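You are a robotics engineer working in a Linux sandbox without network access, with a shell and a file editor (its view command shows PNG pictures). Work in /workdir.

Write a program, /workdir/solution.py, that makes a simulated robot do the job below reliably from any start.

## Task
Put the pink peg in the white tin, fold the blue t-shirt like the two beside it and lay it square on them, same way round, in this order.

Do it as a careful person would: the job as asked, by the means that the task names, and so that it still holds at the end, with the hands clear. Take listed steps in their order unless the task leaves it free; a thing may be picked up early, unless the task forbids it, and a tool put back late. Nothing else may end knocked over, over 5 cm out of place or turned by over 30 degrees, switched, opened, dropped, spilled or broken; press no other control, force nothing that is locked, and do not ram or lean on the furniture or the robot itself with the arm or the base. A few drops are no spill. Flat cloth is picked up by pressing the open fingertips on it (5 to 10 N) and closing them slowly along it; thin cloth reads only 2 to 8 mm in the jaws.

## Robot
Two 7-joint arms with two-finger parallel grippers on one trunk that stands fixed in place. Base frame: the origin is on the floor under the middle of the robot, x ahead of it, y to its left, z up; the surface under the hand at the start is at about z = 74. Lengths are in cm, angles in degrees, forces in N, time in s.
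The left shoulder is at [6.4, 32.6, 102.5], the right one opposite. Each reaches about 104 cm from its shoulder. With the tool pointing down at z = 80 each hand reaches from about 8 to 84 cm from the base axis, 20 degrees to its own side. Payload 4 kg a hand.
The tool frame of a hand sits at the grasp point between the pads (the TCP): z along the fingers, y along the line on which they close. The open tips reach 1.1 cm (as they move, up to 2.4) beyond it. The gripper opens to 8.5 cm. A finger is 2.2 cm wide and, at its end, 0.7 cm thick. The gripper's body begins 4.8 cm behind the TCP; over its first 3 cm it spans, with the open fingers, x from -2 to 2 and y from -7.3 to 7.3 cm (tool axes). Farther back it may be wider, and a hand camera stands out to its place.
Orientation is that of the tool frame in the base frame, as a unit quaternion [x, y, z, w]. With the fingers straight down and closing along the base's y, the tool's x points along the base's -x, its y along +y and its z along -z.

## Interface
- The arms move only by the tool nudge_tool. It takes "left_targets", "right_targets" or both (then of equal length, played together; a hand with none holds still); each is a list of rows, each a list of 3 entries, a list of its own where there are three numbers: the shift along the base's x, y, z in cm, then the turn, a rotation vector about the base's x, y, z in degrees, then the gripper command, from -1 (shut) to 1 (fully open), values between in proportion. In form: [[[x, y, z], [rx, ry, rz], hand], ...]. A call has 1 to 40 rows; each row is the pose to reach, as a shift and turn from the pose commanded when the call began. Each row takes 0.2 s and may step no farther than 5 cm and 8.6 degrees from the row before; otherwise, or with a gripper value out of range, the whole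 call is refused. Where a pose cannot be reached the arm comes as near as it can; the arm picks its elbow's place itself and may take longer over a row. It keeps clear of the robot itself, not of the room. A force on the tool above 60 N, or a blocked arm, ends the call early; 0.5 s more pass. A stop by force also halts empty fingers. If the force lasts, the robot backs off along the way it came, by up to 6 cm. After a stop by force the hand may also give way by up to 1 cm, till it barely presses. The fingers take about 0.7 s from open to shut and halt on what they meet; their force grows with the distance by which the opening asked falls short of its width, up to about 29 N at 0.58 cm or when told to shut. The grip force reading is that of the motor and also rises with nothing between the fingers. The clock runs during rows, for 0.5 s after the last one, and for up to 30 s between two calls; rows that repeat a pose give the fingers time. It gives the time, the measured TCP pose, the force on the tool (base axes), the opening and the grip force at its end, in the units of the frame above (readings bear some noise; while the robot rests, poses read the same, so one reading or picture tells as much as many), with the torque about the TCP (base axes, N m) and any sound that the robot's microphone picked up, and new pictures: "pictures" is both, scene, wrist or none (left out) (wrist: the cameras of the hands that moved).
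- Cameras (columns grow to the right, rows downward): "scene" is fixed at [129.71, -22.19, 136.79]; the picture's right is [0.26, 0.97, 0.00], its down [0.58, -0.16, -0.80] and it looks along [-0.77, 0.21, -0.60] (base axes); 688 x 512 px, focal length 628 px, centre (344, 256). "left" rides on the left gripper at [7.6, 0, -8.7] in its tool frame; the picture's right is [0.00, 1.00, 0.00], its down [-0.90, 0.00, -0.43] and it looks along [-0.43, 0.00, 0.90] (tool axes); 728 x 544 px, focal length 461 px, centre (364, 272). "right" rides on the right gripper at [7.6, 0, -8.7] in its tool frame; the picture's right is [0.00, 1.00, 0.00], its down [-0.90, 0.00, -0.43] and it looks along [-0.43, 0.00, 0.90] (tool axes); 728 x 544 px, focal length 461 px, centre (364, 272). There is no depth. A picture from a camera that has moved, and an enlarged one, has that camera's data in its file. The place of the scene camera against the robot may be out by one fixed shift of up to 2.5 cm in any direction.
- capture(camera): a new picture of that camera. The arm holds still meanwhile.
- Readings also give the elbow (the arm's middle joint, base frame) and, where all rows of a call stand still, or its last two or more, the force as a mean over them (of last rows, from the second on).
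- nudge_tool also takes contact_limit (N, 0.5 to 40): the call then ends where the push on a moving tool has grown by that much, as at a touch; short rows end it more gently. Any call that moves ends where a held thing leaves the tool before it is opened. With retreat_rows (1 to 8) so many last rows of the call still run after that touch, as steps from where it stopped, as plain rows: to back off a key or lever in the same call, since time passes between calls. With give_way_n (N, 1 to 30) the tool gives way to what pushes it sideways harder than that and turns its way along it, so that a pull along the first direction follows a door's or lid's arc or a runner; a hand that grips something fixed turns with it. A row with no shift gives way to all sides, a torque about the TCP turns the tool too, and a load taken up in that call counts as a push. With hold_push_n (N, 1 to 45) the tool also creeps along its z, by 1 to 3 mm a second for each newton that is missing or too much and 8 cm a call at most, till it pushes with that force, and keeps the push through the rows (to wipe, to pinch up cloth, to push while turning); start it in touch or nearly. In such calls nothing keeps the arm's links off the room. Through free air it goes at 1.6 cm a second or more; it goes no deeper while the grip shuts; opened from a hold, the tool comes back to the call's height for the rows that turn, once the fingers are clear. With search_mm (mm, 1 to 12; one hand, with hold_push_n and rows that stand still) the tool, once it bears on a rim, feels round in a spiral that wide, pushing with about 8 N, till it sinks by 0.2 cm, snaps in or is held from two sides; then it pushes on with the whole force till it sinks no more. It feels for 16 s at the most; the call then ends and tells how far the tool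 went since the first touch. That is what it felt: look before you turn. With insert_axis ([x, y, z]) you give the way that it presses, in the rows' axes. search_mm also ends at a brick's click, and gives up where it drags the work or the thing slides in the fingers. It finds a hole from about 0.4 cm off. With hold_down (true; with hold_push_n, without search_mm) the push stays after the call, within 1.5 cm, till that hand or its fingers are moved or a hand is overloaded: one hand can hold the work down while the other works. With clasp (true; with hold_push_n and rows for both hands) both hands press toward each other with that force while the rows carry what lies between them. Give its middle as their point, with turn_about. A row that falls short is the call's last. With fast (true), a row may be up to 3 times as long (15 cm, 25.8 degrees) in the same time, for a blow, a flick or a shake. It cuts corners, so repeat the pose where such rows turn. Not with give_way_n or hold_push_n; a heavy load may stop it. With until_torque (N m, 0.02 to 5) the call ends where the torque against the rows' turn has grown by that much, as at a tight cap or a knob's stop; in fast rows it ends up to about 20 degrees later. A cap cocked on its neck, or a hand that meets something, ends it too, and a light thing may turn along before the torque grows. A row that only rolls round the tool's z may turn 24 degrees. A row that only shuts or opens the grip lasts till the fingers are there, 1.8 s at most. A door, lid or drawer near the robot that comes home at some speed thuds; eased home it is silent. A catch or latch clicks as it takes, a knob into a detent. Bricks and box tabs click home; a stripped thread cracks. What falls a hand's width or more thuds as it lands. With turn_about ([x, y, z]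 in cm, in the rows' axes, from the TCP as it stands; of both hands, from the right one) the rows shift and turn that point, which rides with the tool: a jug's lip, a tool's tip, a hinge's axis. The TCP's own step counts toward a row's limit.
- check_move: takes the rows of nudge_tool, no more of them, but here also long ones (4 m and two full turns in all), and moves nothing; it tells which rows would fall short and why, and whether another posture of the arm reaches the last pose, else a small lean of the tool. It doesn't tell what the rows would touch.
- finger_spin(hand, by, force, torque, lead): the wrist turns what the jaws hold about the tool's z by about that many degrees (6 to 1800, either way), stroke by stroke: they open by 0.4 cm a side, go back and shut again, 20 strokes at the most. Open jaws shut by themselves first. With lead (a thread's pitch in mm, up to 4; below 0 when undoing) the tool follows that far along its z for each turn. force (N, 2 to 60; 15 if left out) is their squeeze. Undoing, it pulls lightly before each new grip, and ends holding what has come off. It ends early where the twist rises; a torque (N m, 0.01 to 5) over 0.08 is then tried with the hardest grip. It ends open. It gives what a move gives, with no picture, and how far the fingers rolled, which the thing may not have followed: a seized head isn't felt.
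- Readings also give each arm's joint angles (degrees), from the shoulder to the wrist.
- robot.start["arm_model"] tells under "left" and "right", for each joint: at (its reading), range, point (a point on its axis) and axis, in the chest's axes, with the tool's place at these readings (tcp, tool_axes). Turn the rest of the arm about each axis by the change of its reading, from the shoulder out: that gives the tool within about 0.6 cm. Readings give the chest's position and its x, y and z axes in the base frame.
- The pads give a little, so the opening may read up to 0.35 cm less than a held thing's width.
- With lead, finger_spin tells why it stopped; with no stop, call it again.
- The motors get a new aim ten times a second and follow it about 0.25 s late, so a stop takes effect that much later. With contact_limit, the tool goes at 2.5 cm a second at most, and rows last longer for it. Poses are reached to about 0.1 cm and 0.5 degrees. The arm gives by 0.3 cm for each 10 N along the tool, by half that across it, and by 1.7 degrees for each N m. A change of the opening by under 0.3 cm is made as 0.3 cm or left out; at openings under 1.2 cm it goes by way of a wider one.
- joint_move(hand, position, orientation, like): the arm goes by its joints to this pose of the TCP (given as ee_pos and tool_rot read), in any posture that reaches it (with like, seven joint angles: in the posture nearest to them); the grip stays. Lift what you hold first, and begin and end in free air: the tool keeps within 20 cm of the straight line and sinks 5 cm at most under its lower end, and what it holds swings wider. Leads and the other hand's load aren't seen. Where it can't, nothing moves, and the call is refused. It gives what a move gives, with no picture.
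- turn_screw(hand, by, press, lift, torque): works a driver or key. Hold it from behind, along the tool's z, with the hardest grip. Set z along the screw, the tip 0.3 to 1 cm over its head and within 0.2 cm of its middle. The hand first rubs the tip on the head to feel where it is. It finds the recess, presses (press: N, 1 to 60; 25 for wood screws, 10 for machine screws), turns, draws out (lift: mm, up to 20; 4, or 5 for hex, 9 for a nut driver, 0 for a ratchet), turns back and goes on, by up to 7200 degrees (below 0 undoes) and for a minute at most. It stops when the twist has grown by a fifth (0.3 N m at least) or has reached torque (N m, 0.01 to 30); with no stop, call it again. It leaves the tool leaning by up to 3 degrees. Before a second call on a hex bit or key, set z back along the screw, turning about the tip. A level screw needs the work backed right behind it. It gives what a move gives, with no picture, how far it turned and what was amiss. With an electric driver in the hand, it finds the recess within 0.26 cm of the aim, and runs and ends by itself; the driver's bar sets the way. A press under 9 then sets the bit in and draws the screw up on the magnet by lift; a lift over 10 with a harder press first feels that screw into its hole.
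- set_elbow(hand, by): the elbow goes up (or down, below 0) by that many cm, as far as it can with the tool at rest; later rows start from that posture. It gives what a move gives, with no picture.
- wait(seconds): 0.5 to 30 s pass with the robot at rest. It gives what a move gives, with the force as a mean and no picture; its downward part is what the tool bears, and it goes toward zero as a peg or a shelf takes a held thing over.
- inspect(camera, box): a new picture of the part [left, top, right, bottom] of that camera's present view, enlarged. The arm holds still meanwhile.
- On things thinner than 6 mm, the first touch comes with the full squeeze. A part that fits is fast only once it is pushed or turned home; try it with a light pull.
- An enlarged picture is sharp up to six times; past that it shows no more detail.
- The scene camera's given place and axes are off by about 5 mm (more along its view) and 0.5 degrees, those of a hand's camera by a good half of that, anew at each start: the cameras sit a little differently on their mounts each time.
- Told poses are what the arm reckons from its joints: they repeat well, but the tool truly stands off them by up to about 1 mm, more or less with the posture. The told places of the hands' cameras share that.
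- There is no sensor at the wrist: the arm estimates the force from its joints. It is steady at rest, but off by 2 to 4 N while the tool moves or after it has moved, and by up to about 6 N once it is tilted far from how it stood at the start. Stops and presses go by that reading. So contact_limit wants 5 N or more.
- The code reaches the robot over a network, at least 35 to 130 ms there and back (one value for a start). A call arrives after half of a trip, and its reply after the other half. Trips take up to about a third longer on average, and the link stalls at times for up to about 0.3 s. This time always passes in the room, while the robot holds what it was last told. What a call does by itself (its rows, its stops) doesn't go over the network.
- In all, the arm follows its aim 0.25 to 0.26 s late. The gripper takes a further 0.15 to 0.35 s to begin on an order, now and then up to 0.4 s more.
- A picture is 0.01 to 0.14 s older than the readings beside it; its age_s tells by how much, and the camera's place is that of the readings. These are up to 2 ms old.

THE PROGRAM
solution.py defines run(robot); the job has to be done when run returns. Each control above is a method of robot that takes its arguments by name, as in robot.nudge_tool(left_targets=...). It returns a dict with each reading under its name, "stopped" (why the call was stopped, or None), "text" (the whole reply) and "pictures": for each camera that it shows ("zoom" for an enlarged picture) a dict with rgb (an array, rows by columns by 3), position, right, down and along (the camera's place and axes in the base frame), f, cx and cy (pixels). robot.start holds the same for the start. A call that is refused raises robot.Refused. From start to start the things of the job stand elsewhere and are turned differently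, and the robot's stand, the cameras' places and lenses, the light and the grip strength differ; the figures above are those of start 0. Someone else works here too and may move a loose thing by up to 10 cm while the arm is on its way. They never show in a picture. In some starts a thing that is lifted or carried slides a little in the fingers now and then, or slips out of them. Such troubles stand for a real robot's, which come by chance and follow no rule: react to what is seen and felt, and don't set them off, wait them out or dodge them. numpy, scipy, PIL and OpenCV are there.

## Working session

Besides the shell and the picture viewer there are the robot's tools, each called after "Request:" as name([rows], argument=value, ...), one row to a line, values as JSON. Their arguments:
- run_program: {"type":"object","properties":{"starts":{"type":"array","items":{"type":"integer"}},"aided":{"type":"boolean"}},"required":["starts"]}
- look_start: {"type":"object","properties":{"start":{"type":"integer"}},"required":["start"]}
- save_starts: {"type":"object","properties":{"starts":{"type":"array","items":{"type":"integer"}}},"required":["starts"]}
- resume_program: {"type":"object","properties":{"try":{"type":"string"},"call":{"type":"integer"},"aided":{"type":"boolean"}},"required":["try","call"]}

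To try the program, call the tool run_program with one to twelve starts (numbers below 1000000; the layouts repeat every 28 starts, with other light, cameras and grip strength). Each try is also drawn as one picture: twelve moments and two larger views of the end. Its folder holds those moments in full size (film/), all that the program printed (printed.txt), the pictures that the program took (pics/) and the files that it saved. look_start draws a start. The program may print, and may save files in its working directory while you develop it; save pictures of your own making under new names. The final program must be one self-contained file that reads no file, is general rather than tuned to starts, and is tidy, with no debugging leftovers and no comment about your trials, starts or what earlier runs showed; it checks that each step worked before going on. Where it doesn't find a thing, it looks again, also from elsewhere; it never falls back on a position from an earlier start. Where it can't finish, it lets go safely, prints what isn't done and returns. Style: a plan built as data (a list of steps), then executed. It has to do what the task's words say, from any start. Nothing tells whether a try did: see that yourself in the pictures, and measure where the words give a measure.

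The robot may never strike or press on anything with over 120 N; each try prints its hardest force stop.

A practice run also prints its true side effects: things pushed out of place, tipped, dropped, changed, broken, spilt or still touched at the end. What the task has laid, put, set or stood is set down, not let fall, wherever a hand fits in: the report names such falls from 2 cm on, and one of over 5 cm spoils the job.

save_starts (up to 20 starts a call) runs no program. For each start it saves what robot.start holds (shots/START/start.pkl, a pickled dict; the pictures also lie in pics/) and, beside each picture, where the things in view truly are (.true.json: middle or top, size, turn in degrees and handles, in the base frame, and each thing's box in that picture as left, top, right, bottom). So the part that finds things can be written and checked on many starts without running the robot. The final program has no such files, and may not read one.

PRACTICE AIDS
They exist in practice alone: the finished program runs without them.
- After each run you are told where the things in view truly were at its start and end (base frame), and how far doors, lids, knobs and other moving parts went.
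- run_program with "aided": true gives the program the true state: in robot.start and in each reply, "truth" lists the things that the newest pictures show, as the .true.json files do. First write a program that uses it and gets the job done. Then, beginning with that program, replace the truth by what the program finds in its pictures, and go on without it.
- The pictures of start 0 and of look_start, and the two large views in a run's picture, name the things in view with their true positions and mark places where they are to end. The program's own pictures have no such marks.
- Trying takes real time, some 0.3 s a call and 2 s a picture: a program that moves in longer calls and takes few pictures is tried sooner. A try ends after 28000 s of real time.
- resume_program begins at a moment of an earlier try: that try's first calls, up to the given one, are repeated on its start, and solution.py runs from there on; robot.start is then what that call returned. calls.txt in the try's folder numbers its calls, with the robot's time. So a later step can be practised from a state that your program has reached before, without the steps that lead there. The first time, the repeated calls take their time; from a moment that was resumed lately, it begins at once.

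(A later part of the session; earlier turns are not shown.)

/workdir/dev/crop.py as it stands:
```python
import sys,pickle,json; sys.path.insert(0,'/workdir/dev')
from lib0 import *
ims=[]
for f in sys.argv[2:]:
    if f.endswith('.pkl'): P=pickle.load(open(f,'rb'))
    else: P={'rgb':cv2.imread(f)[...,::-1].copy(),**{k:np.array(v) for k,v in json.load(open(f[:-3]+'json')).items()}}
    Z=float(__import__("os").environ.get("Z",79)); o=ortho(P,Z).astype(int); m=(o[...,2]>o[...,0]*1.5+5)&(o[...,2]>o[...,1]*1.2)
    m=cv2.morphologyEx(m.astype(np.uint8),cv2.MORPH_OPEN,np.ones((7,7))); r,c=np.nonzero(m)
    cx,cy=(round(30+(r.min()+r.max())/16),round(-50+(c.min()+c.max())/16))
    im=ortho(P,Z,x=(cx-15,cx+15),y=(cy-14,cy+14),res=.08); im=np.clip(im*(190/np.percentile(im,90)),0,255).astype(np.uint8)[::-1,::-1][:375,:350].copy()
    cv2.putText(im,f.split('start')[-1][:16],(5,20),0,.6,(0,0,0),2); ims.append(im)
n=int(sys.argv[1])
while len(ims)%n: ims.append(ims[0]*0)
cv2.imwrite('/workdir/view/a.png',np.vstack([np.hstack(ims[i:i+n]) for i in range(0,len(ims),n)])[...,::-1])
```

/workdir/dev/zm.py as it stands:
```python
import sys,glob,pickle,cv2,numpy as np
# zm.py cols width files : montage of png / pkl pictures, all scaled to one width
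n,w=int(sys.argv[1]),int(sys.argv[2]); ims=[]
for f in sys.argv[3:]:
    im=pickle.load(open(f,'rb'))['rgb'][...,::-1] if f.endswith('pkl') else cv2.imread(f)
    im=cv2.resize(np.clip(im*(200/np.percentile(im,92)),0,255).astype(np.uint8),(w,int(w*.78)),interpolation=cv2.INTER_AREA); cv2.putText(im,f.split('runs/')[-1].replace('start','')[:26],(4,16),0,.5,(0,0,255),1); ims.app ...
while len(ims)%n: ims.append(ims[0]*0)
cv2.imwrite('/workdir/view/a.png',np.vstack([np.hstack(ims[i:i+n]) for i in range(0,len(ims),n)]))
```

Request:
run_program(starts=[360,361,362,363,364,365,366,367,368,369,370,371], aided=true)

```text
start 360: the program ran to its end; ended at 271 s after 130 calls; force stops 0; side effects: none; picture: runs/050_start360/film.png
truly, at the start (base frame, cm): pink peg middle [51.7, 41.8, 74.7], turned 11.0 degrees; pelota tin top [72.2, -24.5, 74.4], turned -90.0 degrees; blue t-shirt middle [55.3, 13.2, 75.0], its own corners (two of the hem, then the upper outer ends) [[47.7, 25.8, 74.2], [38.4, 5.2, 74.2], [62.4, -9.1, 74.3], [54.7, 31.4, 74.1]], the middle of its top edge [71.8, 15.7, 74.2], 58% lying open; folded red t-shirt middle [49.9, -22.1, 77.1], turned -85.0 degrees; folded yellow t-shirt middle [51.1, -21.3, 75.0], turned -88.0 degrees; white tin middle [72.2, -24.5, 75.5], turned -90.0 degrees; wing nut middle [54.5, 56.3, 75.2], turned -90.0 degrees; wing nut middle [49.0, 56.3, 75.2], turned -90.0 degrees; wing nut middle [43.5, 56.3, 75.2], turned -90.0 degrees; buffer middle [37.9, 56.7, 74.6], turned -90.0 degrees; buffer middle [32.7, 56.7, 74.6], turned -90.0 degrees
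truly, at the end (base frame, cm): pink peg middle [72.1, -25.3, 75.1], turned 89.0 degrees; pelota tin top [72.2, -24.5, 74.4], turned -90.0 degrees; blue t-shirt middle [49.1, -21.8, 79.3], its own corners (two of the hem, then the upper outer ends) [[58.6, -18.7, 78.3], [56.5, -22.2, 79.0], [50.3, -16.7, 80.4], [50.2, -16.5, 79.1]], the middle of its top edge [59.2, -21.5, 78.3], 25% lying open; wing nut middle [49.0, 56.3, 75.2], turned -90.0 degrees; wing nut middle [43.5, 56.3, 75.2], turned -90.0 degrees; wing nut middle [54.5, 56.3, 75.2], turned -90.0 degrees; buffer middle [37.9, 56.7, 74.6], turned -90.0 degrees; buffer middle [32.7, 56.7, 74.6], turned -90.0 degrees; buffer middle [27.5, 56.7, 74.6], turned -90.0 degrees; folded red t-shirt middle [49.9, -22.1, 77.1], turned -85.0 degrees; folded yellow t-shirt middle [51.1, -21.3, 75.0], turned -88.0 degrees
Done: the peg is in the tin and the folded t-shirt lies on the pile.

start 361: the program ran to its end; ended at 278 s after 132 calls; force stops 0; side effects: none; picture: runs/050_start361/film.png
truly, at the start (base frame, cm): pink peg middle [47.6, 28.5, 74.7], turned -136.0 degrees; pelota tin top [77.2, -34.5, 74.4], turned -90.0 degrees; blue t-shirt middle [68.6, 1.8, 75.0], its own corners (two of the hem, then the upper outer ends) [[60.2, 13.9, 74.2], [52.2, -7.3, 74.2], [77.1, -20.0, 74.3], [66.9, 19.9, 74.1]], the middle of its top edge [84.9, 5.3, 74.2], 58% lying open; folded red t-shirt middle [55.6, -32.6, 77.1], turned -86.0 degrees; folded yellow t-shirt middle [56.8, -32.0, 75.0], turned -89.0 degrees; white tin middle [77.2, -34.5, 75.5], turned -90.0 degrees; buffer middle [42.9, 46.7, 74.6], turned -90.0 degrees; wing nut middle [48.5, 46.3, 75.2], turned -90.0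 degrees; buffer middle [37.7, 46.7, 74.6], turned -90.0 degrees; buffer middle [32.5, 46.7, 74.6], turned -90.0 degrees; wing nut middle [54.0, 46.3, 75.2], turned -90.0 degrees
truly, at the end (base frame, cm): pink peg middle [76.8, -34.2, 75.1], turned -92.0 degrees; pelota tin top [77.2, -34.5, 74.4], turned -90.0 degrees; blue t-shirt middle [54.9, -32.4, 79.3], its own corners (two of the hem, then the upper outer ends) [[62.6, -28.5, 79.1], [62.7, -32.1, 78.9], [55.9, -25.9, 80.0], [56.8, -35.3, 79.1]], the middle of its top edge [65.4, -31.8, 78.3], 27% lying open; wing nut middle [48.5, 46.3, 75.2], turned -90.0 degrees; wing nut middle [54.0, 46.3, 75.2], turned -90.0 degrees; buffer middle [42.9, 46.7, 74.6], turned -90.0 degrees; buffer middle [37.7, 46.7, 74.6], turned -90.0 degrees; wing nut middle [59.5, 46.3, 75.2], turned -90.0 degrees; buffer middle [32.5, 46.7, 74.6], turned -90.0 degrees; folded red t-shirt middle [55.6, -32.6, 77.1], turned -86.0 degrees; folded yellow t-shirt middle [56.8, -32.0, 75.0], turned -89.0 degrees
Done: the peg is in the tin and the folded t-shirt lies on the pile.

start 362: the program ran to its end; ended at 270 s after 130 calls; force stops 0; side effects: none; picture: runs/050_start362/film.png
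truly, at the start (base frame, cm): pink peg middle [56.7, 37.5, 74.7], turned 147.0 degrees; pelota tin top [72.2, -29.5, 74.4], turned -90.0 degrees; blue t-shirt middle [61.7, 13.7, 75.0], its own corners (two of the hem, then the upper outer ends) [[53.7, 26.0, 74.2], [45.1, 5.1, 74.2], [69.6, -8.4, 74.3], [60.6, 31.8, 74.1]], the middle of its top edge [78.1, 16.7, 74.2], 58% lying open; folded red t-shirt middle [49.0, -26.7, 77.1], turned -91.0 degrees; folded yellow t-shirt middle [50.0, -26.5, 75.0], turned -94.0 degrees; wing nut middle [49.0, 51.3, 75.2], turned -90.0 degrees; wing nut middle [54.5, 51.3, 75.2], turned -90.0 degrees; wing nut middle [43.5, 51.3, 75.2], turned -90.0 degrees; buffer middle [37.9, 51.7, 74.6], turned -90.0 degrees; buffer middle [32.7, 51.7, 74.6], turned -90.0 degrees; white tin middle [72.2, -29.5, 75.5], turned -90.0 degrees; buffer middle [27.5, 51.7, 74.6], turned -90.0 degrees; drum head middle [52.5, 65.0, 75.1], turned -90.0 degrees; bearing ring middle [32.5, 64.0, 75.0], turned -90.0 degrees
truly, at the end (base frame, cm): pink peg middle [72.1, -29.7, 75.1], turned -93.0 degrees; pelota tin top [72.2, -29.5, 74.4], turned -90.0 degrees; blue t-shirt middle [47.9, -27.4, 79.3], its own corners (two of the hem, then the upper outer ends) [[58.7, -24.0, 78.8], [56.9, -27.6, 79.1], [48.5, -22.0, 79.6], [47.7, -24.2, 79.1]], the middle of its top edge [58.2, -27.5, 78.9], 25% lying open; wing nut middle [49.0, 51.3, 75.2], turned -90.0 degrees; wing nut middle [43.5, 51.3, 75.2], turned -90.0 degrees; wing nut middle [54.5, 51.3, 75.2], turned -90.0 degrees; buffer middle [37.9, 51.7, 74.6], turned -90.0 degrees; buffer middle [32.7, 51.7, 74.6], turned -90.0 degrees; buffer middle [27.5, 51.7, 74.6], turned -90.0 degrees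; drum head middle [52.5, 65.0, 75.1], turned -90.0 degrees; folded red t-shirt middle [49.0, -26.7, 77.1], turned -91.0 degrees; bearing ring middle [32.5, 64.0, 75.0], turned -90.0 degrees; folded yellow t-shirt middle [50.0, -26.5, 75.0], turned -94.0 degrees
Done: the peg is in the tin and the folded t-shirt lies on the pile.

start 363: the program ran to its end; ended at 281 s after 130 calls; force stops 0; side effects: none; picture: runs/050_start363/film.png
truly, at the start (base frame, cm): pink peg middle [42.3, 33.9, 74.7], turned 159.0 degrees; pelota tin top [72.2, -34.5, 74.4], turned -90.0 degrees; blue t-shirt middle [56.2, 4.0, 75.0], its own corners (two of the hem, then the upper outer ends) [[50.6, 17.6, 74.2], [38.2, -1.4, 74.2], [59.8, -19.2, 74.3], [58.4, 22.0, 74.1]], the middle of its top edge [72.8, 3.9, 74.2], 58% lying open; folded red t-shirt middle [51.0, -31.9, 77.1], turned -100.0 degrees; folded yellow t-shirt middle [51.9, -32.1, 75.0], turned -103.0 degrees; wing nut middle [49.0, 46.3, 75.2], turned -90.0 degrees; wing nut middle [43.5, 46.3, 75.2], turned -90.0 degrees; wing nut middle [54.5, 46.3, 75.2], turned -90.0 degrees; buffer middle [37.9, 46.7, 74.6], turned -90.0 degrees; buffer middle [32.7, 46.7, 74.6], turned -90.0 degrees; buffer middle [27.5, 46.7, 74.6], turned -90.0 degrees
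truly, at the end (base frame, cm): pink peg middle [71.7, -34.4, 75.1], turned -91.0 degrees; pelota tin top [72.2, -34.5, 74.4], turned -90.0 degrees; blue t-shirt middle [49.9, -31.8, 79.3], its own corners (two of the hem, then the upper outer ends) [[59.5, -30.0, 79.0], [58.3, -34.2, 79.2], [52.2, -28.5, 80.6], [49.4, -27.8, 79.0]], the middle of its top edge [60.0, -33.0, 78.4], 27% lying open; wing nut middle [49.0, 46.3, 75.2], turned -90.0 degrees; wing nut middle [43.5, 46.3, 75.2], turned -90.0 degrees; wing nut middle [54.5, 46.3, 75.2], turned -90.0 degrees; buffer middle [37.9, 46.7, 74.6], turned -90.0 degrees; buffer middle [32.7, 46.7, 74.6], turned -90.0 degrees; buffer middle [27.5, 46.7, 74.6], turned -90.0 degrees; folded red t-shirt middle [51.0, -31.9, 77.1], turned -100.0 degrees; folded yellow t-shirt middle [51.9, -32.1, 75.0], turned -103.0 degrees
Done: the peg is in the tin and the folded t-shirt lies on the pile.

start 364: the program ran to its end; ended at 290 s after 132 calls; force stops 0; side effects: none; picture: runs/050_start364/film.png
truly, at the start (base frame, cm): pink peg middle [51.6, 33.5, 74.7], turned -164.0 degrees; pelota tin top [77.2, -29.5, 74.4], turned -90.0 degrees; blue t-shirt middle [68.8, 7.7, 75.0], its own corners (two of the hem, then the upper outer ends) [[61.5, 20.6, 74.2], [51.6, 0.2, 74.2], [75.3, -14.8, 74.3], [68.7, 25.9, 74.1]], the middle of its top edge [85.3, 9.8, 74.2], 58% lying open; folded red t-shirt middle [54.2, -27.7, 77.1], turned -91.0 degrees; folded yellow t-shirt middle [55.2, -27.5, 75.0], turned -94.0 degrees; white tin middle [77.2, -29.5, 75.5], turned -90.0 degrees
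truly, at the end (base frame, cm): pink peg middle [77.1, -29.6, 75.1], turned -90.0 degrees; pelota tin top [76.9, -29.5, 74.4], turned -90.0 degrees; blue t-shirt middle [53.2, -27.8, 79.3], its own corners (two of the hem, then the upper outer ends) [[61.1, -25.6, 79.0], [61.6, -31.6, 78.7], [55.1, -22.3, 80.5], [53.5, -24.8, 79.4]], the middle of its top edge [63.9, -27.8, 78.3], 27% lying open; wing nut middle [48.5, 51.3, 75.2], turned -90.0 degrees; wing nut middle [54.0, 51.3, 75.2], turned -90.0 degrees; buffer middle [42.9, 51.7, 74.6], turned -90.0 degrees; buffer middle [37.7, 51.7, 74.6], turned -90.0 degrees; wing nut middle [59.5, 51.3, 75.2], turned -90.0 degrees; buffer middle [32.5, 51.7, 74.6], turned -90.0 degrees; bearing ring middle [37.5, 64.0, 75.0], turned -90.0 degrees; folded red t-shirt middle [54.2, -27.7, 77.1], turned -91.0 degrees; drum head middle [57.5, 65.0, 75.1], turned -90.0 degrees; folded yellow t-shirt middle [55.2, -27.5, 75.0], turned -94.0 degrees
Done: the peg is in the tin and the folded t-shirt lies on the pile.

start 365: the program ran to its end; ended at 277 s after 130 calls; force stops 0; side effects: none; picture: runs/050_start365/film.png
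truly, at the start (base frame, cm): pink peg middle [61.0, 29.7, 74.7], turned 101.0 degrees; pelota tin top [77.2, -34.5, 74.4], turned -90.0 degrees; blue t-shirt middle [61.4, 8.2, 75.0], its own corners (two of the hem, then the upper outer ends) [[52.8, 20.1, 74.2], [45.2, -1.2, 74.2], [70.3, -13.5, 74.3], [59.4, 26.2, 74.1]], the middle of its top edge [77.7, 12.0, 74.2], 58% lying open; folded red t-shirt middle [54.1, -35.2, 77.1], turned -90.0 degrees; folded yellow t-shirt middle [55.1, -34.9, 75.0], turned -92.0 degrees; wing nut middle [54.0, 46.3, 75.2], turned -90.0 degrees; wing nut middle [59.5, 46.3, 75.2], turned -90.0 degrees; white tin middle [77.2, -34.5, 75.5], turned -90.0 degrees
truly, at the end (base frame, cm): pink peg middle [77.1, -34.3, 75.1], turned -93.0 degrees; pelota tin top [77.2, -34.5, 74.4], turned -90.0 degrees; blue t-shirt middle [52.9, -35.5, 79.3], its own corners (two of the hem, then the upper outer ends) [[63.7, -31.7, 78.7], [61.4, -36.5, 78.7], [53.9, -30.0, 79.5], [53.9, -34.4, 78.7]], the middle of its top edge [63.1, -36.1, 78.9], 26% lying open; folded red t-shirt middle [54.1, -35.2, 77.1], turned -90.0 degrees; folded yellow t-shirt middle [55.1, -34.9, 75.0], turned -92.0 degrees
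Done: the peg is in the tin and the folded t-shirt lies on the pile.

start 366: the program ran to its end; ended at 273 s after 132 calls; force stops 0; side effects: none; picture: runs/050_start366/film.png
truly, at the start (base frame, cm): pink peg middle [65.0, 33.4, 74.7], turned -32.0 degrees; pelota tin top [77.2, -29.5, 74.4], turned -90.0 degrees; blue t-shirt middle [68.9, 7.6, 75.0], its own corners (two of the hem, then the upper outer ends) [[61.0, 20.1, 74.2], [52.1, -0.8, 74.2], [76.5, -14.5, 74.3], [67.9, 25.8, 74.1]], the middle of its top edge [85.3, 10.4, 74.2], 58% lying open; folded red t-shirt middle [55.6, -27.5, 77.1], turned -86.0 degrees; folded yellow t-shirt middle [56.8, -26.8, 75.0], turned -88.0 degrees; white tin middle [77.2, -29.5, 75.5], turned -90.0 degrees; wing nut middle [48.5, 51.3, 75.2], turned -90.0 degrees; buffer middle [42.9, 51.7, 74.6], turned -90.0 degrees; wing nut middle [54.0, 51.3, 75.2], turned -90.0 degrees; buffer middle [37.7, 51.7, 74.6], turned -90.0 degrees; wing nut middle [59.5, 51.3, 75.2], turned -90.0 degrees
truly, at the end (base frame, cm): pink peg middle [77.3, -29.5, 75.1], turned 91.0 degrees; pelota tin top [77.2, -29.5, 74.4], turned -90.0 degrees; blue t-shirt middle [54.7, -27.4, 79.4], its own corners (two of the hem, then the upper outer ends) [[62.2, -25.6, 78.8], [61.6, -28.1, 78.8], [54.9, -20.7, 80.4], [53.3, -23.6, 79.1]], the middle of its top edge [64.9, -26.0, 78.3], 26% lying open; folded red t-shirt middle [55.6, -27.5, 77.1], turned -86.0 degrees; folded yellow t-shirt middle [56.8, -26.8, 75.0], turned -88.0 degrees
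Done: the peg is in the tin and the folded t-shirt lies on the pile.

start 367: the program ran to its end; ended at 470 s after 218 calls; force stops 0; side effects: none; picture: runs/050_start367/film.png
truly, at the start (base frame, cm): pink peg middle [52.5, 28.1, 74.7], turned -41.0 degrees; pelota tin top [77.2, -29.5, 74.4], turned -90.0 degrees; blue t-shirt middle [68.5, 10.0, 75.0], its own corners (two of the hem, then the upper outer ends) [[60.7, 22.5, 74.2], [51.7, 1.7, 74.2], [75.9, -12.2, 74.3], [67.6, 28.2, 74.1]], the middle of its top edge [84.9, 12.7, 74.2], 58% lying open; folded red t-shirt middle [55.1, -28.2, 77.1], turned -91.0 degrees; folded yellow t-shirt middle [56.1, -28.0, 75.0], turned -94.0 degrees; white tin middle [77.2, -29.5, 75.5], turned -90.0 degrees; wing nut middle [59.5, 51.3, 75.2], turned -90.0 degrees
truly, at the end (base frame, cm): pink peg middle [77.0, -29.6, 75.1], turned 91.0 degrees; pelota tin top [77.2, -29.5, 74.4], turned -90.0 degrees; blue t-shirt middle [53.9, -28.9, 79.4], its own corners (two of the hem, then the upper outer ends) [[63.1, -23.1, 78.5], [61.3, -31.1, 78.8], [57.4, -24.0, 80.2], [56.4, -30.5, 79.1]], the middle of its top edge [63.5, -29.0, 78.7], 25% lying open; folded red t-shirt middle [55.1, -28.2, 77.1], turned -91.0 degrees; folded yellow t-shirt middle [56.1, -28.0, 75.0], turned -94.0 degrees
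Done: the peg is in the tin and the folded t-shirt lies on the pile.

start 368: the program ran to its end; ended at 325 s after 145 calls; force stops 0; side effects: none; picture: runs/050_start368/film.png
truly, at the start (base frame, cm): pink peg middle [53.3, 32.2, 74.7], turned -61.0 degrees; pelota tin top [77.2, -29.5, 74.4], turned -90.0 degrees; blue t-shirt middle [70.3, 8.2, 75.0], its own corners (two of the hem, then the upper outer ends) [[64.1, 21.5, 74.2], [52.7, 1.9, 74.2], [75.2, -14.7, 74.3], [71.6, 26.3, 74.1]], the middle of its top edge [87.0, 9.0, 74.2], 58% lying open; folded red t-shirt middle [54.7, -27.6, 77.1], turned -88.0 degrees; folded yellow t-shirt middle [55.7, -27.1, 75.0], turned -90.0 degrees; white tin middle [77.2, -29.5, 75.5], turned -90.0 degrees; wing nut middle [48.5, 51.3, 75.2], turned -90.0 degrees; wing nut middle [54.0, 51.3, 75.2], turned -90.0 degrees; buffer middle [42.9, 51.7, 74.6], turned -90.0 degrees; wing nut middle [59.5, 51.3, 75.2], turned -90.0 degrees; buffer middle [37.7, 51.7, 74.6], turned -90.0 degrees
truly, at the end (base frame, cm): pink peg middle [77.0, -29.7, 75.1], turned 92.0 degrees; pelota tin top [77.2, -29.5, 74.4], turned -90.0 degrees; blue t-shirt middle [53.9, -27.8, 79.2], its own corners (two of the hem, then the upper outer ends) [[63.0, -25.0, 79.3], [61.6, -30.1, 78.8], [56.6, -24.8, 80.3], [54.2, -19.9, 78.8]], the middle of its top edge [64.1, -28.0, 78.3], 28% lying open; wing nut middle [54.0, 51.3, 75.2], turned -90.0 degrees; wing nut middle [59.5, 51.3, 75.2], turned -90.0 degrees; folded red t-shirt middle [54.7, -27.6, 77.1], turned -88.0 degrees; folded yellow t-shirt middle [55.7, -27.1, 75.0], turned -90.0 degrees
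Done: the peg is in the tin and the folded t-shirt lies on the pile.

start 369: the program ran to its end; ended at 318 s after 145 calls; force stops 0; side effects: none; picture: runs/050_start369/film.png
truly, at the start (base frame, cm): pink peg middle [58.1, 32.8, 74.7], turned 160.0 degrees; pelota tin top [77.2, -29.5, 74.4], turned -90.0 degrees; blue t-shirt middle [67.0, 12.4, 75.0], its own corners (two of the hem, then the upper outer ends) [[59.0, 24.7, 74.2], [50.4, 3.8, 74.2], [74.9, -9.7, 74.3], [65.9, 30.5, 74.1]], the middle of its top edge [83.4, 15.4, 74.2], 58% lying open; folded red t-shirt middle [56.2, -31.4, 77.1], turned -88.0 degrees; folded yellow t-shirt middle [57.2, -30.9, 75.0], turned -90.0 degrees; white tin middle [77.2, -29.5, 75.5], turned -90.0 degrees
truly, at the end (base frame, cm): pink peg middle [76.9, -29.4, 75.1], turned -90.0 degrees; pelota tin top [77.2, -29.5, 74.4], turned -90.0 degrees; blue t-shirt middle [54.6, -30.8, 79.3], its own corners (two of the hem, then the upper outer ends) [[63.1, -28.6, 79.2], [62.9, -32.9, 78.7], [56.8, -24.6, 79.6], [53.3, -27.2, 79.1]], the middle of its top edge [65.6, -30.4, 78.4], 27% lying open; wing nut middle [48.5, 51.3, 75.2], turned -90.0 degrees; wing nut middle [54.0, 51.3, 75.2], turned -90.0 degrees; buffer middle [42.9, 51.7, 74.6], turned -90.0 degrees; buffer middle [37.7, 51.7, 74.6], turned -90.0 degrees; wing nut middle [59.5, 51.3, 75.2], turned -90.0 degrees; buffer middle [32.5, 51.7, 74.6], turned -90.0 degrees; bearing ring middle [37.5, 64.0, 75.0], turned -90.0 degrees; folded red t-shirt middle [56.2, -31.4, 77.1], turned -88.0 degrees; drum head middle [57.5, 65.0, 75.1], turned -90.0 degrees; folded yellow t-shirt middle [57.2, -30.9, 75.0], turned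 -90.0 degrees
Done: the peg is in the tin and the folded t-shirt lies on the pile.

start 370: the program ran to its end; ended at 315 s after 145 calls; force stops 0; side effects: none; picture: runs/050_start370/film.png
truly, at the start (base frame, cm): pink peg middle [61.1, 40.1, 74.7], turned -5.0 degrees; pelota tin top [77.2, -24.5, 74.4], turned -90.0 degrees; blue t-shirt middle [67.5, 13.3, 75.0], its own corners (two of the hem, then the upper outer ends) [[58.5, 24.9, 74.2], [51.7, 3.3, 74.2], [77.2, -8.0, 74.3], [64.9, 31.3, 74.1]], the middle of its top edge [83.6, 17.7, 74.2], 58% lying open; wing nut middle [48.5, 56.3, 75.2], turned -90.0 degrees; wing nut middle [54.0, 56.3, 75.2], turned -90.0 degrees; buffer middle [42.9, 56.7, 74.6], turned -90.0 degrees; wing nut middle [59.5, 56.3, 75.2], turned -90.0 degrees; buffer middle [37.7, 56.7, 74.6], turned -90.0 degrees; folded red t-shirt middle [55.1, -25.9, 77.1], turned -93.0 degrees; buffer middle [32.5, 56.7, 74.6], turned -90.0 degrees; folded yellow t-shirt middle [56.1, -25.9, 75.0], turned -96.0 degrees; drum head middle [57.5, 70.0, 75.1], turned -90.0 degrees; bearing ring middle [37.5, 69.0, 75.0], turned -90.0 degrees
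truly, at the end (base frame, cm): pink peg middle [76.8, -24.8, 75.1], turned 90.0 degrees; pelota tin top [77.2, -24.5, 74.4], turned -90.0 degrees; blue t-shirt middle [53.7, -27.3, 79.2], its own corners (two of the hem, then the upper outer ends) [[61.7, -26.9, 79.1], [62.0, -29.9, 78.9], [55.3, -21.3, 80.3], [53.8, -23.4, 79.1]], the middle of its top edge [64.1, -27.8, 78.3], 27% lying open; wing nut middle [48.5, 56.3, 75.2], turned -90.0 degrees; wing nut middle [54.0, 56.3, 75.2], turned -90.0 degrees; buffer middle [42.9, 56.7, 74.6], turned -90.0 degrees; buffer middle [37.7, 56.7, 74.6], turned -90.0 degrees; wing nut middle [59.5, 56.3, 75.2], turned -90.0 degrees; buffer middle [32.5, 56.7, 74.6], turned -90.0 degrees; folded red t-shirt middle [55.1, -25.9, 77.1], turned -93.0 degrees; folded yellow t-shirt middle [56.1, -25.9, 75.0], turned -96.0 degrees
Done: the peg is in the tin and the folded t-shirt lies on the pile.

start 371: the program ran to its end; ended at 302 s after 137 calls; force stops 0; side effects: none; picture: runs/050_start371/film.png
truly, at the start (base frame, cm): pink peg middle [51.5, 37.2, 74.7], turned 138.0 degrees; pelota tin top [72.2, -29.5, 74.4], turned -90.0 degrees; blue t-shirt middle [56.6, 11.2, 75.0], its own corners (two of the hem, then the upper outer ends) [[48.8, 23.7, 74.2], [39.8, 2.9, 74.2], [64.0, -11.0, 74.3], [55.7, 29.4, 74.1]], the middle of its top edge [73.0, 13.9, 74.2], 58% lying open; folded red t-shirt middle [50.4, -27.6, 77.1], turned -87.0 degrees; folded yellow t-shirt middle [51.4, -27.0, 75.0], turned -90.0 degrees; white tin middle [72.2, -29.5, 75.5], turned -90.0 degrees; wing nut middle [49.0, 51.3, 75.2], turned -90.0 degrees; wing nut middle [54.5, 51.3, 75.2], turned -90.0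 degrees; wing nut middle [43.5, 51.3, 75.2], turned -90.0 degrees
truly, at the end (base frame, cm): pink peg middle [72.0, -29.5, 75.1], turned -90.0 degrees; pelota tin top [72.2, -29.5, 74.4], turned -90.0 degrees; blue t-shirt middle [49.7, -26.5, 79.4], its own corners (two of the hem, then the upper outer ends) [[58.4, -23.9, 79.1], [57.8, -27.2, 78.8], [50.5, -20.7, 80.3], [50.1, -21.3, 79.0]], the middle of its top edge [60.1, -26.3, 78.3], 25% lying open; wing nut middle [49.0, 51.3, 75.2], turned -90.0 degrees; wing nut middle [43.5, 51.3, 75.2], turned -90.0 degrees; wing nut middle [54.5, 51.3, 75.2], turned -90.0 degrees; buffer middle [37.9, 51.7, 74.6], turned -90.0 degrees; buffer middle [32.7, 51.7, 74.6], turned -90.0 degrees; buffer middle [27.5, 51.7, 74.6], turned -90.0 degrees; drum head middle [52.5, 65.0, 75.1], turned -90.0 degrees; folded red t-shirt middle [50.4, -27.6, 77.1], turned -87.0 degrees; bearing ring middle [32.5, 64.0, 75.0], turned -90.0 degrees; folded yellow t-shirt middle [51.4, -27.0, 75.0], turned -90.0 degrees
Setback: stopped in row 2 (right hand): the held thing left the tool; the commanded pose is now the measured one
Done: the peg is in the tin and the folded t-shirt lies on the pile.
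```

```bash
cd /workdir; python dev/sm.py 050 | grep -v TRUE; python dev/meas.py cand3.py 050; F=$(for d in runs/050_start*; do ls $d/pics/*.png | tail -1; done); python dev/crop.py 4 $F
```

```text
# 360 {}
   c1 [0.43, 0.26] z76.5 hem [-2.5 24.2] tip [28.9 35.5] top 42.1 line 105.9 
   c2 [0.33, 0.23] z77.0 width [17.5 19. ] head 103.7 v -9.4 9.6 u -2.9 41.6 
   c3 [0.2, 0.23] z78.4 width [17.6 18.5] head 105.6 v -9.4 9.6 u -2.2 19.8 
   bites 8.0 5.8 held [[1.4, 6.3], [1.4, -7.0]] c4 [0.82, 0.73] z83.2 edges [-0.5 -0.1 1.4 -0.3] 
   z81.2 edges [-0. 0.5 1.3 0.6] 
   z81.2 edges [-0. 0.5 1.3 0.6] 
# 361 {}
   c1 [0.28, 0.37] z77.0 hem [-2.4 23.9] tip [29.6 34.7] top 42.2 line 103.6 
   c2 [0.23, 0.23] z76.7 width [18.1 18. ] head 102.7 v -9.3 9.2 u -2.6 42.2 
   c3 [0.44, 0.39] z78.1 width [17.2 18.3] head 102.2 v -9.2 9.5 u -2.0 20.1 
   bites 6.3 7.9 held [[1.3, 6.6], [1.3, -6.1]] c4 [0.85, 0.76] z82.6 edges [-0.9 0.2 0.4 0.8] 
   z81.4 edges [-0.6 0.9 0.5 0.6] 
   z81.4 edges [-0.6 0.9 0.5 0.6] 
# 362 {}
   c1 [0.36, 0.36] z76.8 hem [-3.5 24.1] tip [28.7 35.8] top 41.8 line 104.6 
   c2 [0.27, 0.32] z77.2 width [17.4 18.9] head 102.7 v -9.4 9.6 u -3.6 41.5 
   c3 [0.44, 0.32] z77.9 width [17.2 18. ] head 103.9 v -9.2 9.5 u -1.2 20.4 
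   bites 8.0 5.2 held [[1.4, 6.1], [1.4, -7.0]] c4 [0.53, 0.84] z81.8 edges [-0.2 -0.5 -0.4 1.4] 
   z81.0 edges [-0. -0.2 -0.1 1.3] 
   z81.0 edges [-0. -0.2 -0.1 1.2] 
# 363 {}
   c1 [0.48, 0.41] z76.4 hem [-2.7 25.5] tip [30.2 36.1] top 41.9 line 100.8 
   c2 [0.2, 0.27] z77.2 width [18.4 18.9] head 99.7 v -9.5 9.5 u -3.0 41.9 
   c3 [0.48, 0.36] z78.9 width [18.2 18.6] head 98.2 v -9.6 9.6 u -1.4 20.6 
   bites 6.5 5.1 held [[1.7, 7.0], [1.7, -7.5]] c4 [0.65, 0.71] z83.1 edges [ 0. -0.4 -0. 1.7] 
   z81.4 edges [ 0.1 -0. 0.3 1.7] 
   z81.4 edges [0.1 0. 0.3 1.7] 
# 364 {}
   c1 [0.37, 0.37] z76.8 hem [-1.5 25.1] tip [30.4 34.8] top 42.1 line 102.9 
   c2 [0.25, 0.25] z76.6 width [17.9 18. ] head 102.5 v -9.2 9.1 u -2.7 41.9 
   c3 [0.68, 0.37] z79.1 width [17.9 18.9] head 101.1 v -9.5 9.5 u -2.5 20.0 
   bites 8.0 6.2 held [[1.3, 6.5], [1.3, -7.0]] c4 [0.68, 0.78] z82.3 edges [ 0.5 -0.8 0. 1.1] 
   z81.3 edges [0.7 0.4 0.7 1.3] 
   z81.3 edges [0.7 0.4 0.7 1.3] 
# 365 {}
   c1 [0.8, 0.34] z76.6 hem [-3.2 23.9] tip [28.9 35.3] top 41.6 line 104.7 
   c2 [0.49, 0.27] z76.7 width [17.6 18.5] head 102.9 v -9.3 9.4 u -3.3 41.4 
   c3 [0.3, 0.34] z78.0 width [18.3 18.4] head 105.9 v -9.3 9.5 u -1.6 20.4 
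   bites 8.0 5.7 held [[1.7, 6.7], [1.7, -7.4]] c4 [0.72, 0.87] z82.1 edges [-0. -1.3 -0.2 1.2] 
   z81.2 edges [ 0.1 -0.4 -0.1 1.2] 
   z81.2 edges [ 0. -0.2 -0. 1.1] 
# 366 {}
   c1 [0.41, 0.24] z76.4 hem [-1.6 24.8] tip [30.9 34.2] top 42.2 line 102.5 
   c2 [0.35, 0.24] z76.7 width [18. 18.1] head 101.9 v -9.2 9.2 u -2.5 42.2 
   c3 [0.57, 0.32] z78.2 width [18.2 18.8] head 100.7 v -9.6 9.6 u -2.6 19.6 
   bites 8.0 8.0 held [[1.0, 6.6], [1.0, -6.6]] c4 [0.65, 0.92] z83.4 edges [-0.2 -0.5 0.1 1.6] 
   z81.7 edges [0. 0.8 0.7 1.5] 
   z81.7 edges [-0. 0.8 0.7 1.5] 
# 367 {}
   c1 [0.44, 0.36] z78.3 hem [-0.4 25.3] tip [32.1 33.6] top 37.9 line 100.2 
   !! k1 CHECK FAILED k1
   c1 [0.4, 0.36] z78.5 hem [ 2. 25.] tip [32.7 32.1] top 36.6 line 103.8 
   c1 [0.52, 0.44] z77.3 hem [-1.4 20.1] tip [28.3 31.1] top 40.2 line 104.3 
   !! k1 CHECK FAILED k1
   c1 [0.4, 0.48] z79.0 hem [-0.4 21.9] tip [29.7 31.5] top 39.3 line 103.2 
   c1 [0.4, 0.36] z76.8 hem [-2.5 21.2] tip [25.7 32.7] top 40.5 line 106.0 
   c2 [0.33, 0.33] z77.4 width [15.8 19. ] head 103.1 v -9.5 9.7 u -3.0 39.9 
   c3 [0.6, 0.44] z78.4 width [18.8 17.9] head 104.9 v -9.7 10.1 u -1.5 19.3 
   bites 8.0 8.0 held [[2.4, 6.9], [2.4, -6.9]] c4 [0.75, 1.08] z82.4 edges [ 0.1 -0.9 0.1 1.4] 
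   z81.5 edges [ 0.2 -0.4 0.8 1.3] 
   z81.5 edges [ 0.2 -0.4 0.8 1.3] 
# 368 {OFF=1.8}
   c1 [0.25, 0.29] z76.7 hem [-3.5 23.4] tip [29.2 34.6] top 41.0 line 101.3 
   c2 [0.25, 0.29] z77.0 width [18.1 19. ] head 100.1 v -9.5 9.6 u -3.1 40.8 
   c3 [0.4, 0.32] z78.3 width [18.8 19.5] head 98.5 v -9.7 10.0 u -2.5 19.7 
   bites 7.5 8.0 held [[1.6, 7.0], [1.6, -6.9]] c4 [0.72, 0.91] z83.2 edges [-0.6 -0.5 -1.5 3. ] 
   z81.4 edges [-0.2 0.2 -1. 3. ] 
   slide [-5.8 2.3] [ 0. -2.3] edges [-0.1 -0. 0.9 2.2] z81.1 edges [0.1 0.2 1. 2. ] 
# 369 {OFF=-1.8}
   c1 [0.4, 0.4] z76.3 hem [-2.3 24.7] tip [30.3 34.7] top 42.1 line 101.7 
   c2 [0.28, 0.36] z76.8 width [17.6 18.4] head 100.3 v -9.2 9.3 u -2.7 42.1 
   c3 [0.72, 0.32] z77.9 width [18.1 18.1] head 99.7 v -9.3 9.2 u -2.0 20.3 
   bites 6.3 8.0 held [[1.7, 7.1], [1.7, -6.6]] c4 [0.68, 0.84] z82.6 edges [ 1.1 -1.2 1.8 -0.1] 
   z81.2 edges [1.2 0.3 2.5 0. ] 
   slide [ 4.5 -2.3] [0. 2.3] edges [0.5 0.1 0.3 0.4] z81.0 edges [0.7 0.3 0.8 0.4] 
# 370 {OFF=1.8}
   c1 [0.32, 0.24] z76.6 hem [-1.2 25. ] tip [31.4 34. ] top 42.5 line 101.8 
   c2 [0.24, 0.21] z76.9 width [17.6 17.3] head 101.7 v -8.9 8.9 u -2.1 42.4 
   c3 [0.35, 0.32] z77.9 width [17.9 18.2] head 100.2 v -9.1 9.2 u -2.6 20.2 
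   bites 7.5 8.0 held [[1.3, 6.6], [1.3, -6.5]] c4 [0.73, 0.73] z82.9 edges [ 0.1 -0.4 -2.3 3. ] 
   z81.3 edges [ 0.3 0.4 -1.9 2.9] 
   slide [-5.9 2.6] [ 0. -2.6] edges [ 0.2 -0.2 -1.1 1.9] z81.2 edges [ 0.2 0.3 -1. 1.9] 
# 371 {OFF=-1.8}
   c1 [0.4, 0.28] z76.7 hem [-1.1 25.4] tip [31.4 34.6] top 42.6 line 102.2 
   c2 [0.2, 0.24] z77.5 width [18.3 18. ] head 101.6 v -9.6 9.3 u -2.3 42.4 
   c3 [0.48, 0.32] z77.6 width [17.4 18.8] head 104.6 v -9.4 9.9 u -1.9 20.2 
   bites 7.3 6.1 held [[1.4, 6.4], [1.4, -6.8]] c4 [0.8, 0.76] z83.3 edges [-0.9 -0.6 3.2 -2. ] 
   z81.2 edges [-0.4 0.7 3.1 -1.8] 
   ! 133 c6 STOP stopped in row 2 (right hand): the held thing left the tool; the commanded pose is now the measured one 
   !! c6 SETBACK Setback('stopped in row 2 (right hand): the held thing left the tool; the commanded pose is now the measured one')
   z81.6 edges [-0.7 0.2 1.1 -0.3] 
050 360  size 20.9 x 18.5 (pile 21.4 x 17.6) edges [-0.   0.5  1.3  0.6] rot -6 out [0.2 0.2] collar -0.1 255 true 0.7
050 361  size 21.5 x 18.7 (pile 21.4 x 17.6) edges [-0.6  0.9  0.5  0.6] rot 2 out [0.1 0.2] collar 0.4 268 true 0.2
050 362  size 21.5 x 18.6 (pile 21.6 x 17.7) edges [-0.  -0.2 -0.1  1.2] rot 2 out [0.5 0.1] collar 0.4 284 true 0.1
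050 363  size 21.7 x 19.3 (pile 21.7 x 17.7) edges [ 0.1 -0.   0.3  1.7] rot 2 out [0.1 0.1] collar -0.8 274 true -0.5
050 364  size 22.5 x 19.0 (pile 21.7 x 17.9) edges [0.7 0.4 0.7 1.3] rot 4 out [0.1 0.1] collar -0.5 277 true -0.1
050 365  size 21.6 x 19.1 (pile 21.8 x 18.0) edges [ 0.  -0.2 -0.   1.1] rot 0 out [0.1 0.2] collar 0.5 267 true 0.5
050 366  size 21.8 x 19.0 (pile 21.7 x 17.9) edges [-0.   0.8  0.7  1.5] rot 5 out [0.2 0.1] collar 0.5 271 true -0.6
050 367  size 20.5 x 19.3 (pile 21.5 x 17.5) edges [ 0.2 -0.4  0.8  1.3] rot 5 out [0.2 0.1] collar 1.3 270 true -0.1
050 368  size 21.7 x 20.5 (pile 21.6 x 17.8) edges [0.1 0.2 1.  2. ] rot -2 out [0.2 0.2] collar 0.2 278 true 0.7
050 369  size 22.5 x 18.6 (pile 21.6 x 17.8) edges [0.7 0.3 0.8 0.4] rot 2 out [0.2 0.1] collar 0.2 297 true 0.1
050 370  size 21.7 x 18.2 (pile 21.4 x 17.4) edges [ 0.2  0.3 -1.   1.9] rot 1 out [0.2 0.2] collar 0.2 254 true 0.1
050 371  size 21.2 x 18.3 (pile 21.5 x 17.6) edges [-0.7  0.2  1.1 -0.3] rot 1 out [0.1 0.2] collar -0.0 250 true 0.5
```

View /workdir/view/a.png

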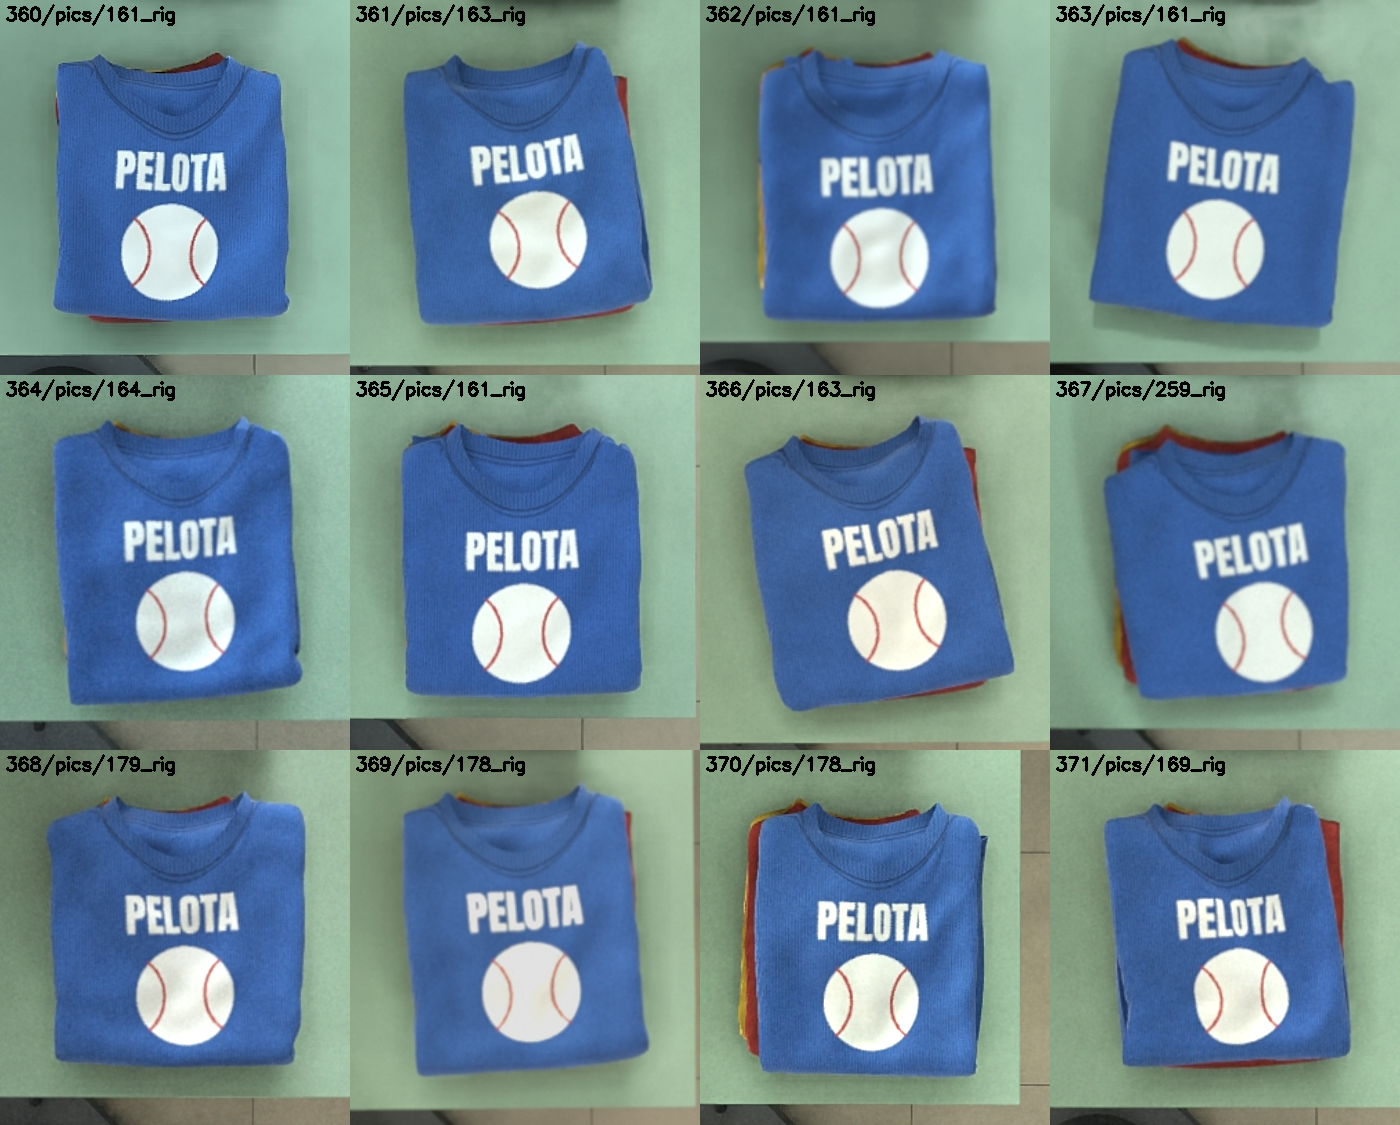

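```bash
cd /workdir && ls runs/050_start367/*_[ck]1_*.pkl | xargs -n1 basename | tr '\n' ' '; python dev/zm.py 3 520 $(ls runs/050_start367/*_c1_*.pkl | sed -n '3,3p') runs/050_start367/*_k1_*.pkl; awk '/== c1/{n++} n==1' runs/050_start367/log.txt | cut -c1-190 | sed -n 8,32p
```

```text
051_c1_right.pkl 053_c1_left.pkl 055_c1_left.pkl 059_c1_left.pkl 060_c1_right.pkl 072_k1_left.pkl 074_c1_right.pkl 076_c1_left.pkl 080_c1_left.pkl 081_c1_right.pkl 093_k1_left.pkl 095_c1_right.pkl 097_c1_left.pkl 101_c1_left.pkl 102_c1_right.pkl 114_k1_left.pkl 116_c1_right.pkl 118_c1_left.pkl 120_c1_left.pkl 124_c1_left.pkl 125_c1_right.pkl 137_k1_left.pkl 139_c1_right.pkl 141_c1_left.pkl 145_c1_left.pkl 146_c1_right.pkl 158_k1_left.pkl 55 shot 055_c1_left.pkl
56 jm t=105.4 |l [52.0,30.0,112.0] Fz=-0.1 w=8.52 j=[-43,12,-59,89,16,66,-18] |r [47.4,-34.0,102.3] Fz=-0.6 w=8.52 j=[-46,11,-52,105,13,53,-11]  
57 jm t=107.0 |l [52.0,30.0,112.0] Fz=-0.2 w=8.52 j=[-43,12,-59,89,16,66,-18] |r [52.0,-30.0,112.0] Fz=-1.3 w=8.52 j=[-39,11,-52,89,14,65,-15]  
58 mv t=110.5 |l [74.5,-10.7,85.8] Fz=0.2 w=3.48 j=[27,76,-48,15,46,75,4] |r [52.5,2.6,85.8] Fz=-0.2 w=3.52 j=[29,42,-28,95,58,43,-106]  
59 shot 059_c1_left.pkl
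60 shot 060_c1_right.pkl
61 mv t=112.1 |l [74.7,-10.6,77.4] Fz=0.6 w=3.48 j=[25,81,-46,22,47,66,1] |r [52.6,2.7,77.2] Fz=-0.8 w=3.52 j=[34,49,-20,98,69,34,-118]  
62 mv t=114.9 |l [74.9,-11.0,76.6] Fz=6.7 w=3.56 j=[26,82,-46,20,46,66,3] |r [52.8,2.8,76.8] Fz=6.7 w=3.56 j=[34,50,-20,97,68,35,-118]  
63 mv t=120.5 |l [75.0,-11.1,76.7] Fz=7.4 w=0.44 j=[26,82,-46,19,46,66,3] |r [53.0,2.8,76.8] Fz=6.9 w=0.36 j=[34,50,-19,97,69,34,-118]  
64 mv t=122.3 |l [73.8,-8.8,85.9] Fz=-1.2 w=0.36 j=[22,72,-46,29,44,69,0] |r [53.0,2.6,82.3] Fz=-1.1 w=0.36 j=[31,45,-24,96,62,39,-110]  
65 mv t=127.0 |l [82.6,27.7,126.3] Fz=-0.9 w=0.36 j=[-1,39,-33,35,43,67,-44] |r [87.7,-1.8,117.3] Fz=-1.9 w=0.36 j=[14,53,-45,32,62,53,2]  
66 mv t=132.2 |l [32.7,19.2,79.2] Fz=-1.9 w=0.36 j=[4,32,-30,132,40,25,-93] |r [46.2,-9.5,77.8] Fz=-0.7 w=0.36 j=[2,52,-46,101,48,49,-26]  
67 mv t=135.3 |l [55.2,23.2,77.7] Fz=0.5 w=0.36 j=[-4,48,-25,93,26,45,-94] |r [55.4,-7.8,77.5] Fz=0.3 w=0.33 j=[-1,65,-58,81,57,66,34]  
68 mv t=136.8 |l [55.2,23.2,77.7] Fz=-0.3 w=3.04 j=[-4,48,-25,93,26,45,-94] |r [55.4,-7.9,77.5] Fz=-0.2 w=3.04 j=[-1,65,-58,81,57,66,34]  
69 mv t=138.6 |l [59.7,24.0,80.2] Fz=-1.9 w=3.04 j=[-6,50,-27,83,25,53,-89] |r [59.8,-7.1,80.0] Fz=-2.6 w=3.04 j=[2,66,-58,69,55,72,42]  
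70 mv t=139.7 |l [59.7,24.0,87.2] Fz=-1.6 w=3.04 j=[-7,45,-29,79,22,62,-87] |r [59.8,-7.1,87.1] Fz=-0.4 w=3.04 j=[2,61,-62,65,52,80,44]  
== k1 first_side_folded
71 mv t=143.7 |l [45.5,11.6,118.8] Fz=-0.8 w=8.52 j=[-6,6,-50,82,23,76,-46] |r [47.4,-34.0,102.2] Fz=-2.1 w=3.04 j=[-54,14,-63,105,18,54,-15]  
72 shot 072_k1_left.pkl
   truth {'centre': [57.3, 12.8, 74.7], 'corners': [[44.9, 24.0, 77.3], [50.2, -10.9, 75.5], [73.9, -6.3, 74.2], [75.1, 28.3, 74.3]], 'top_z': 78.3, 'own_corners': [[73.9, -6.3, 74.2], [56.4
M1 hem [-0.4 25.3] tip [32.1 33.6] top 37.9 line 100.2
```

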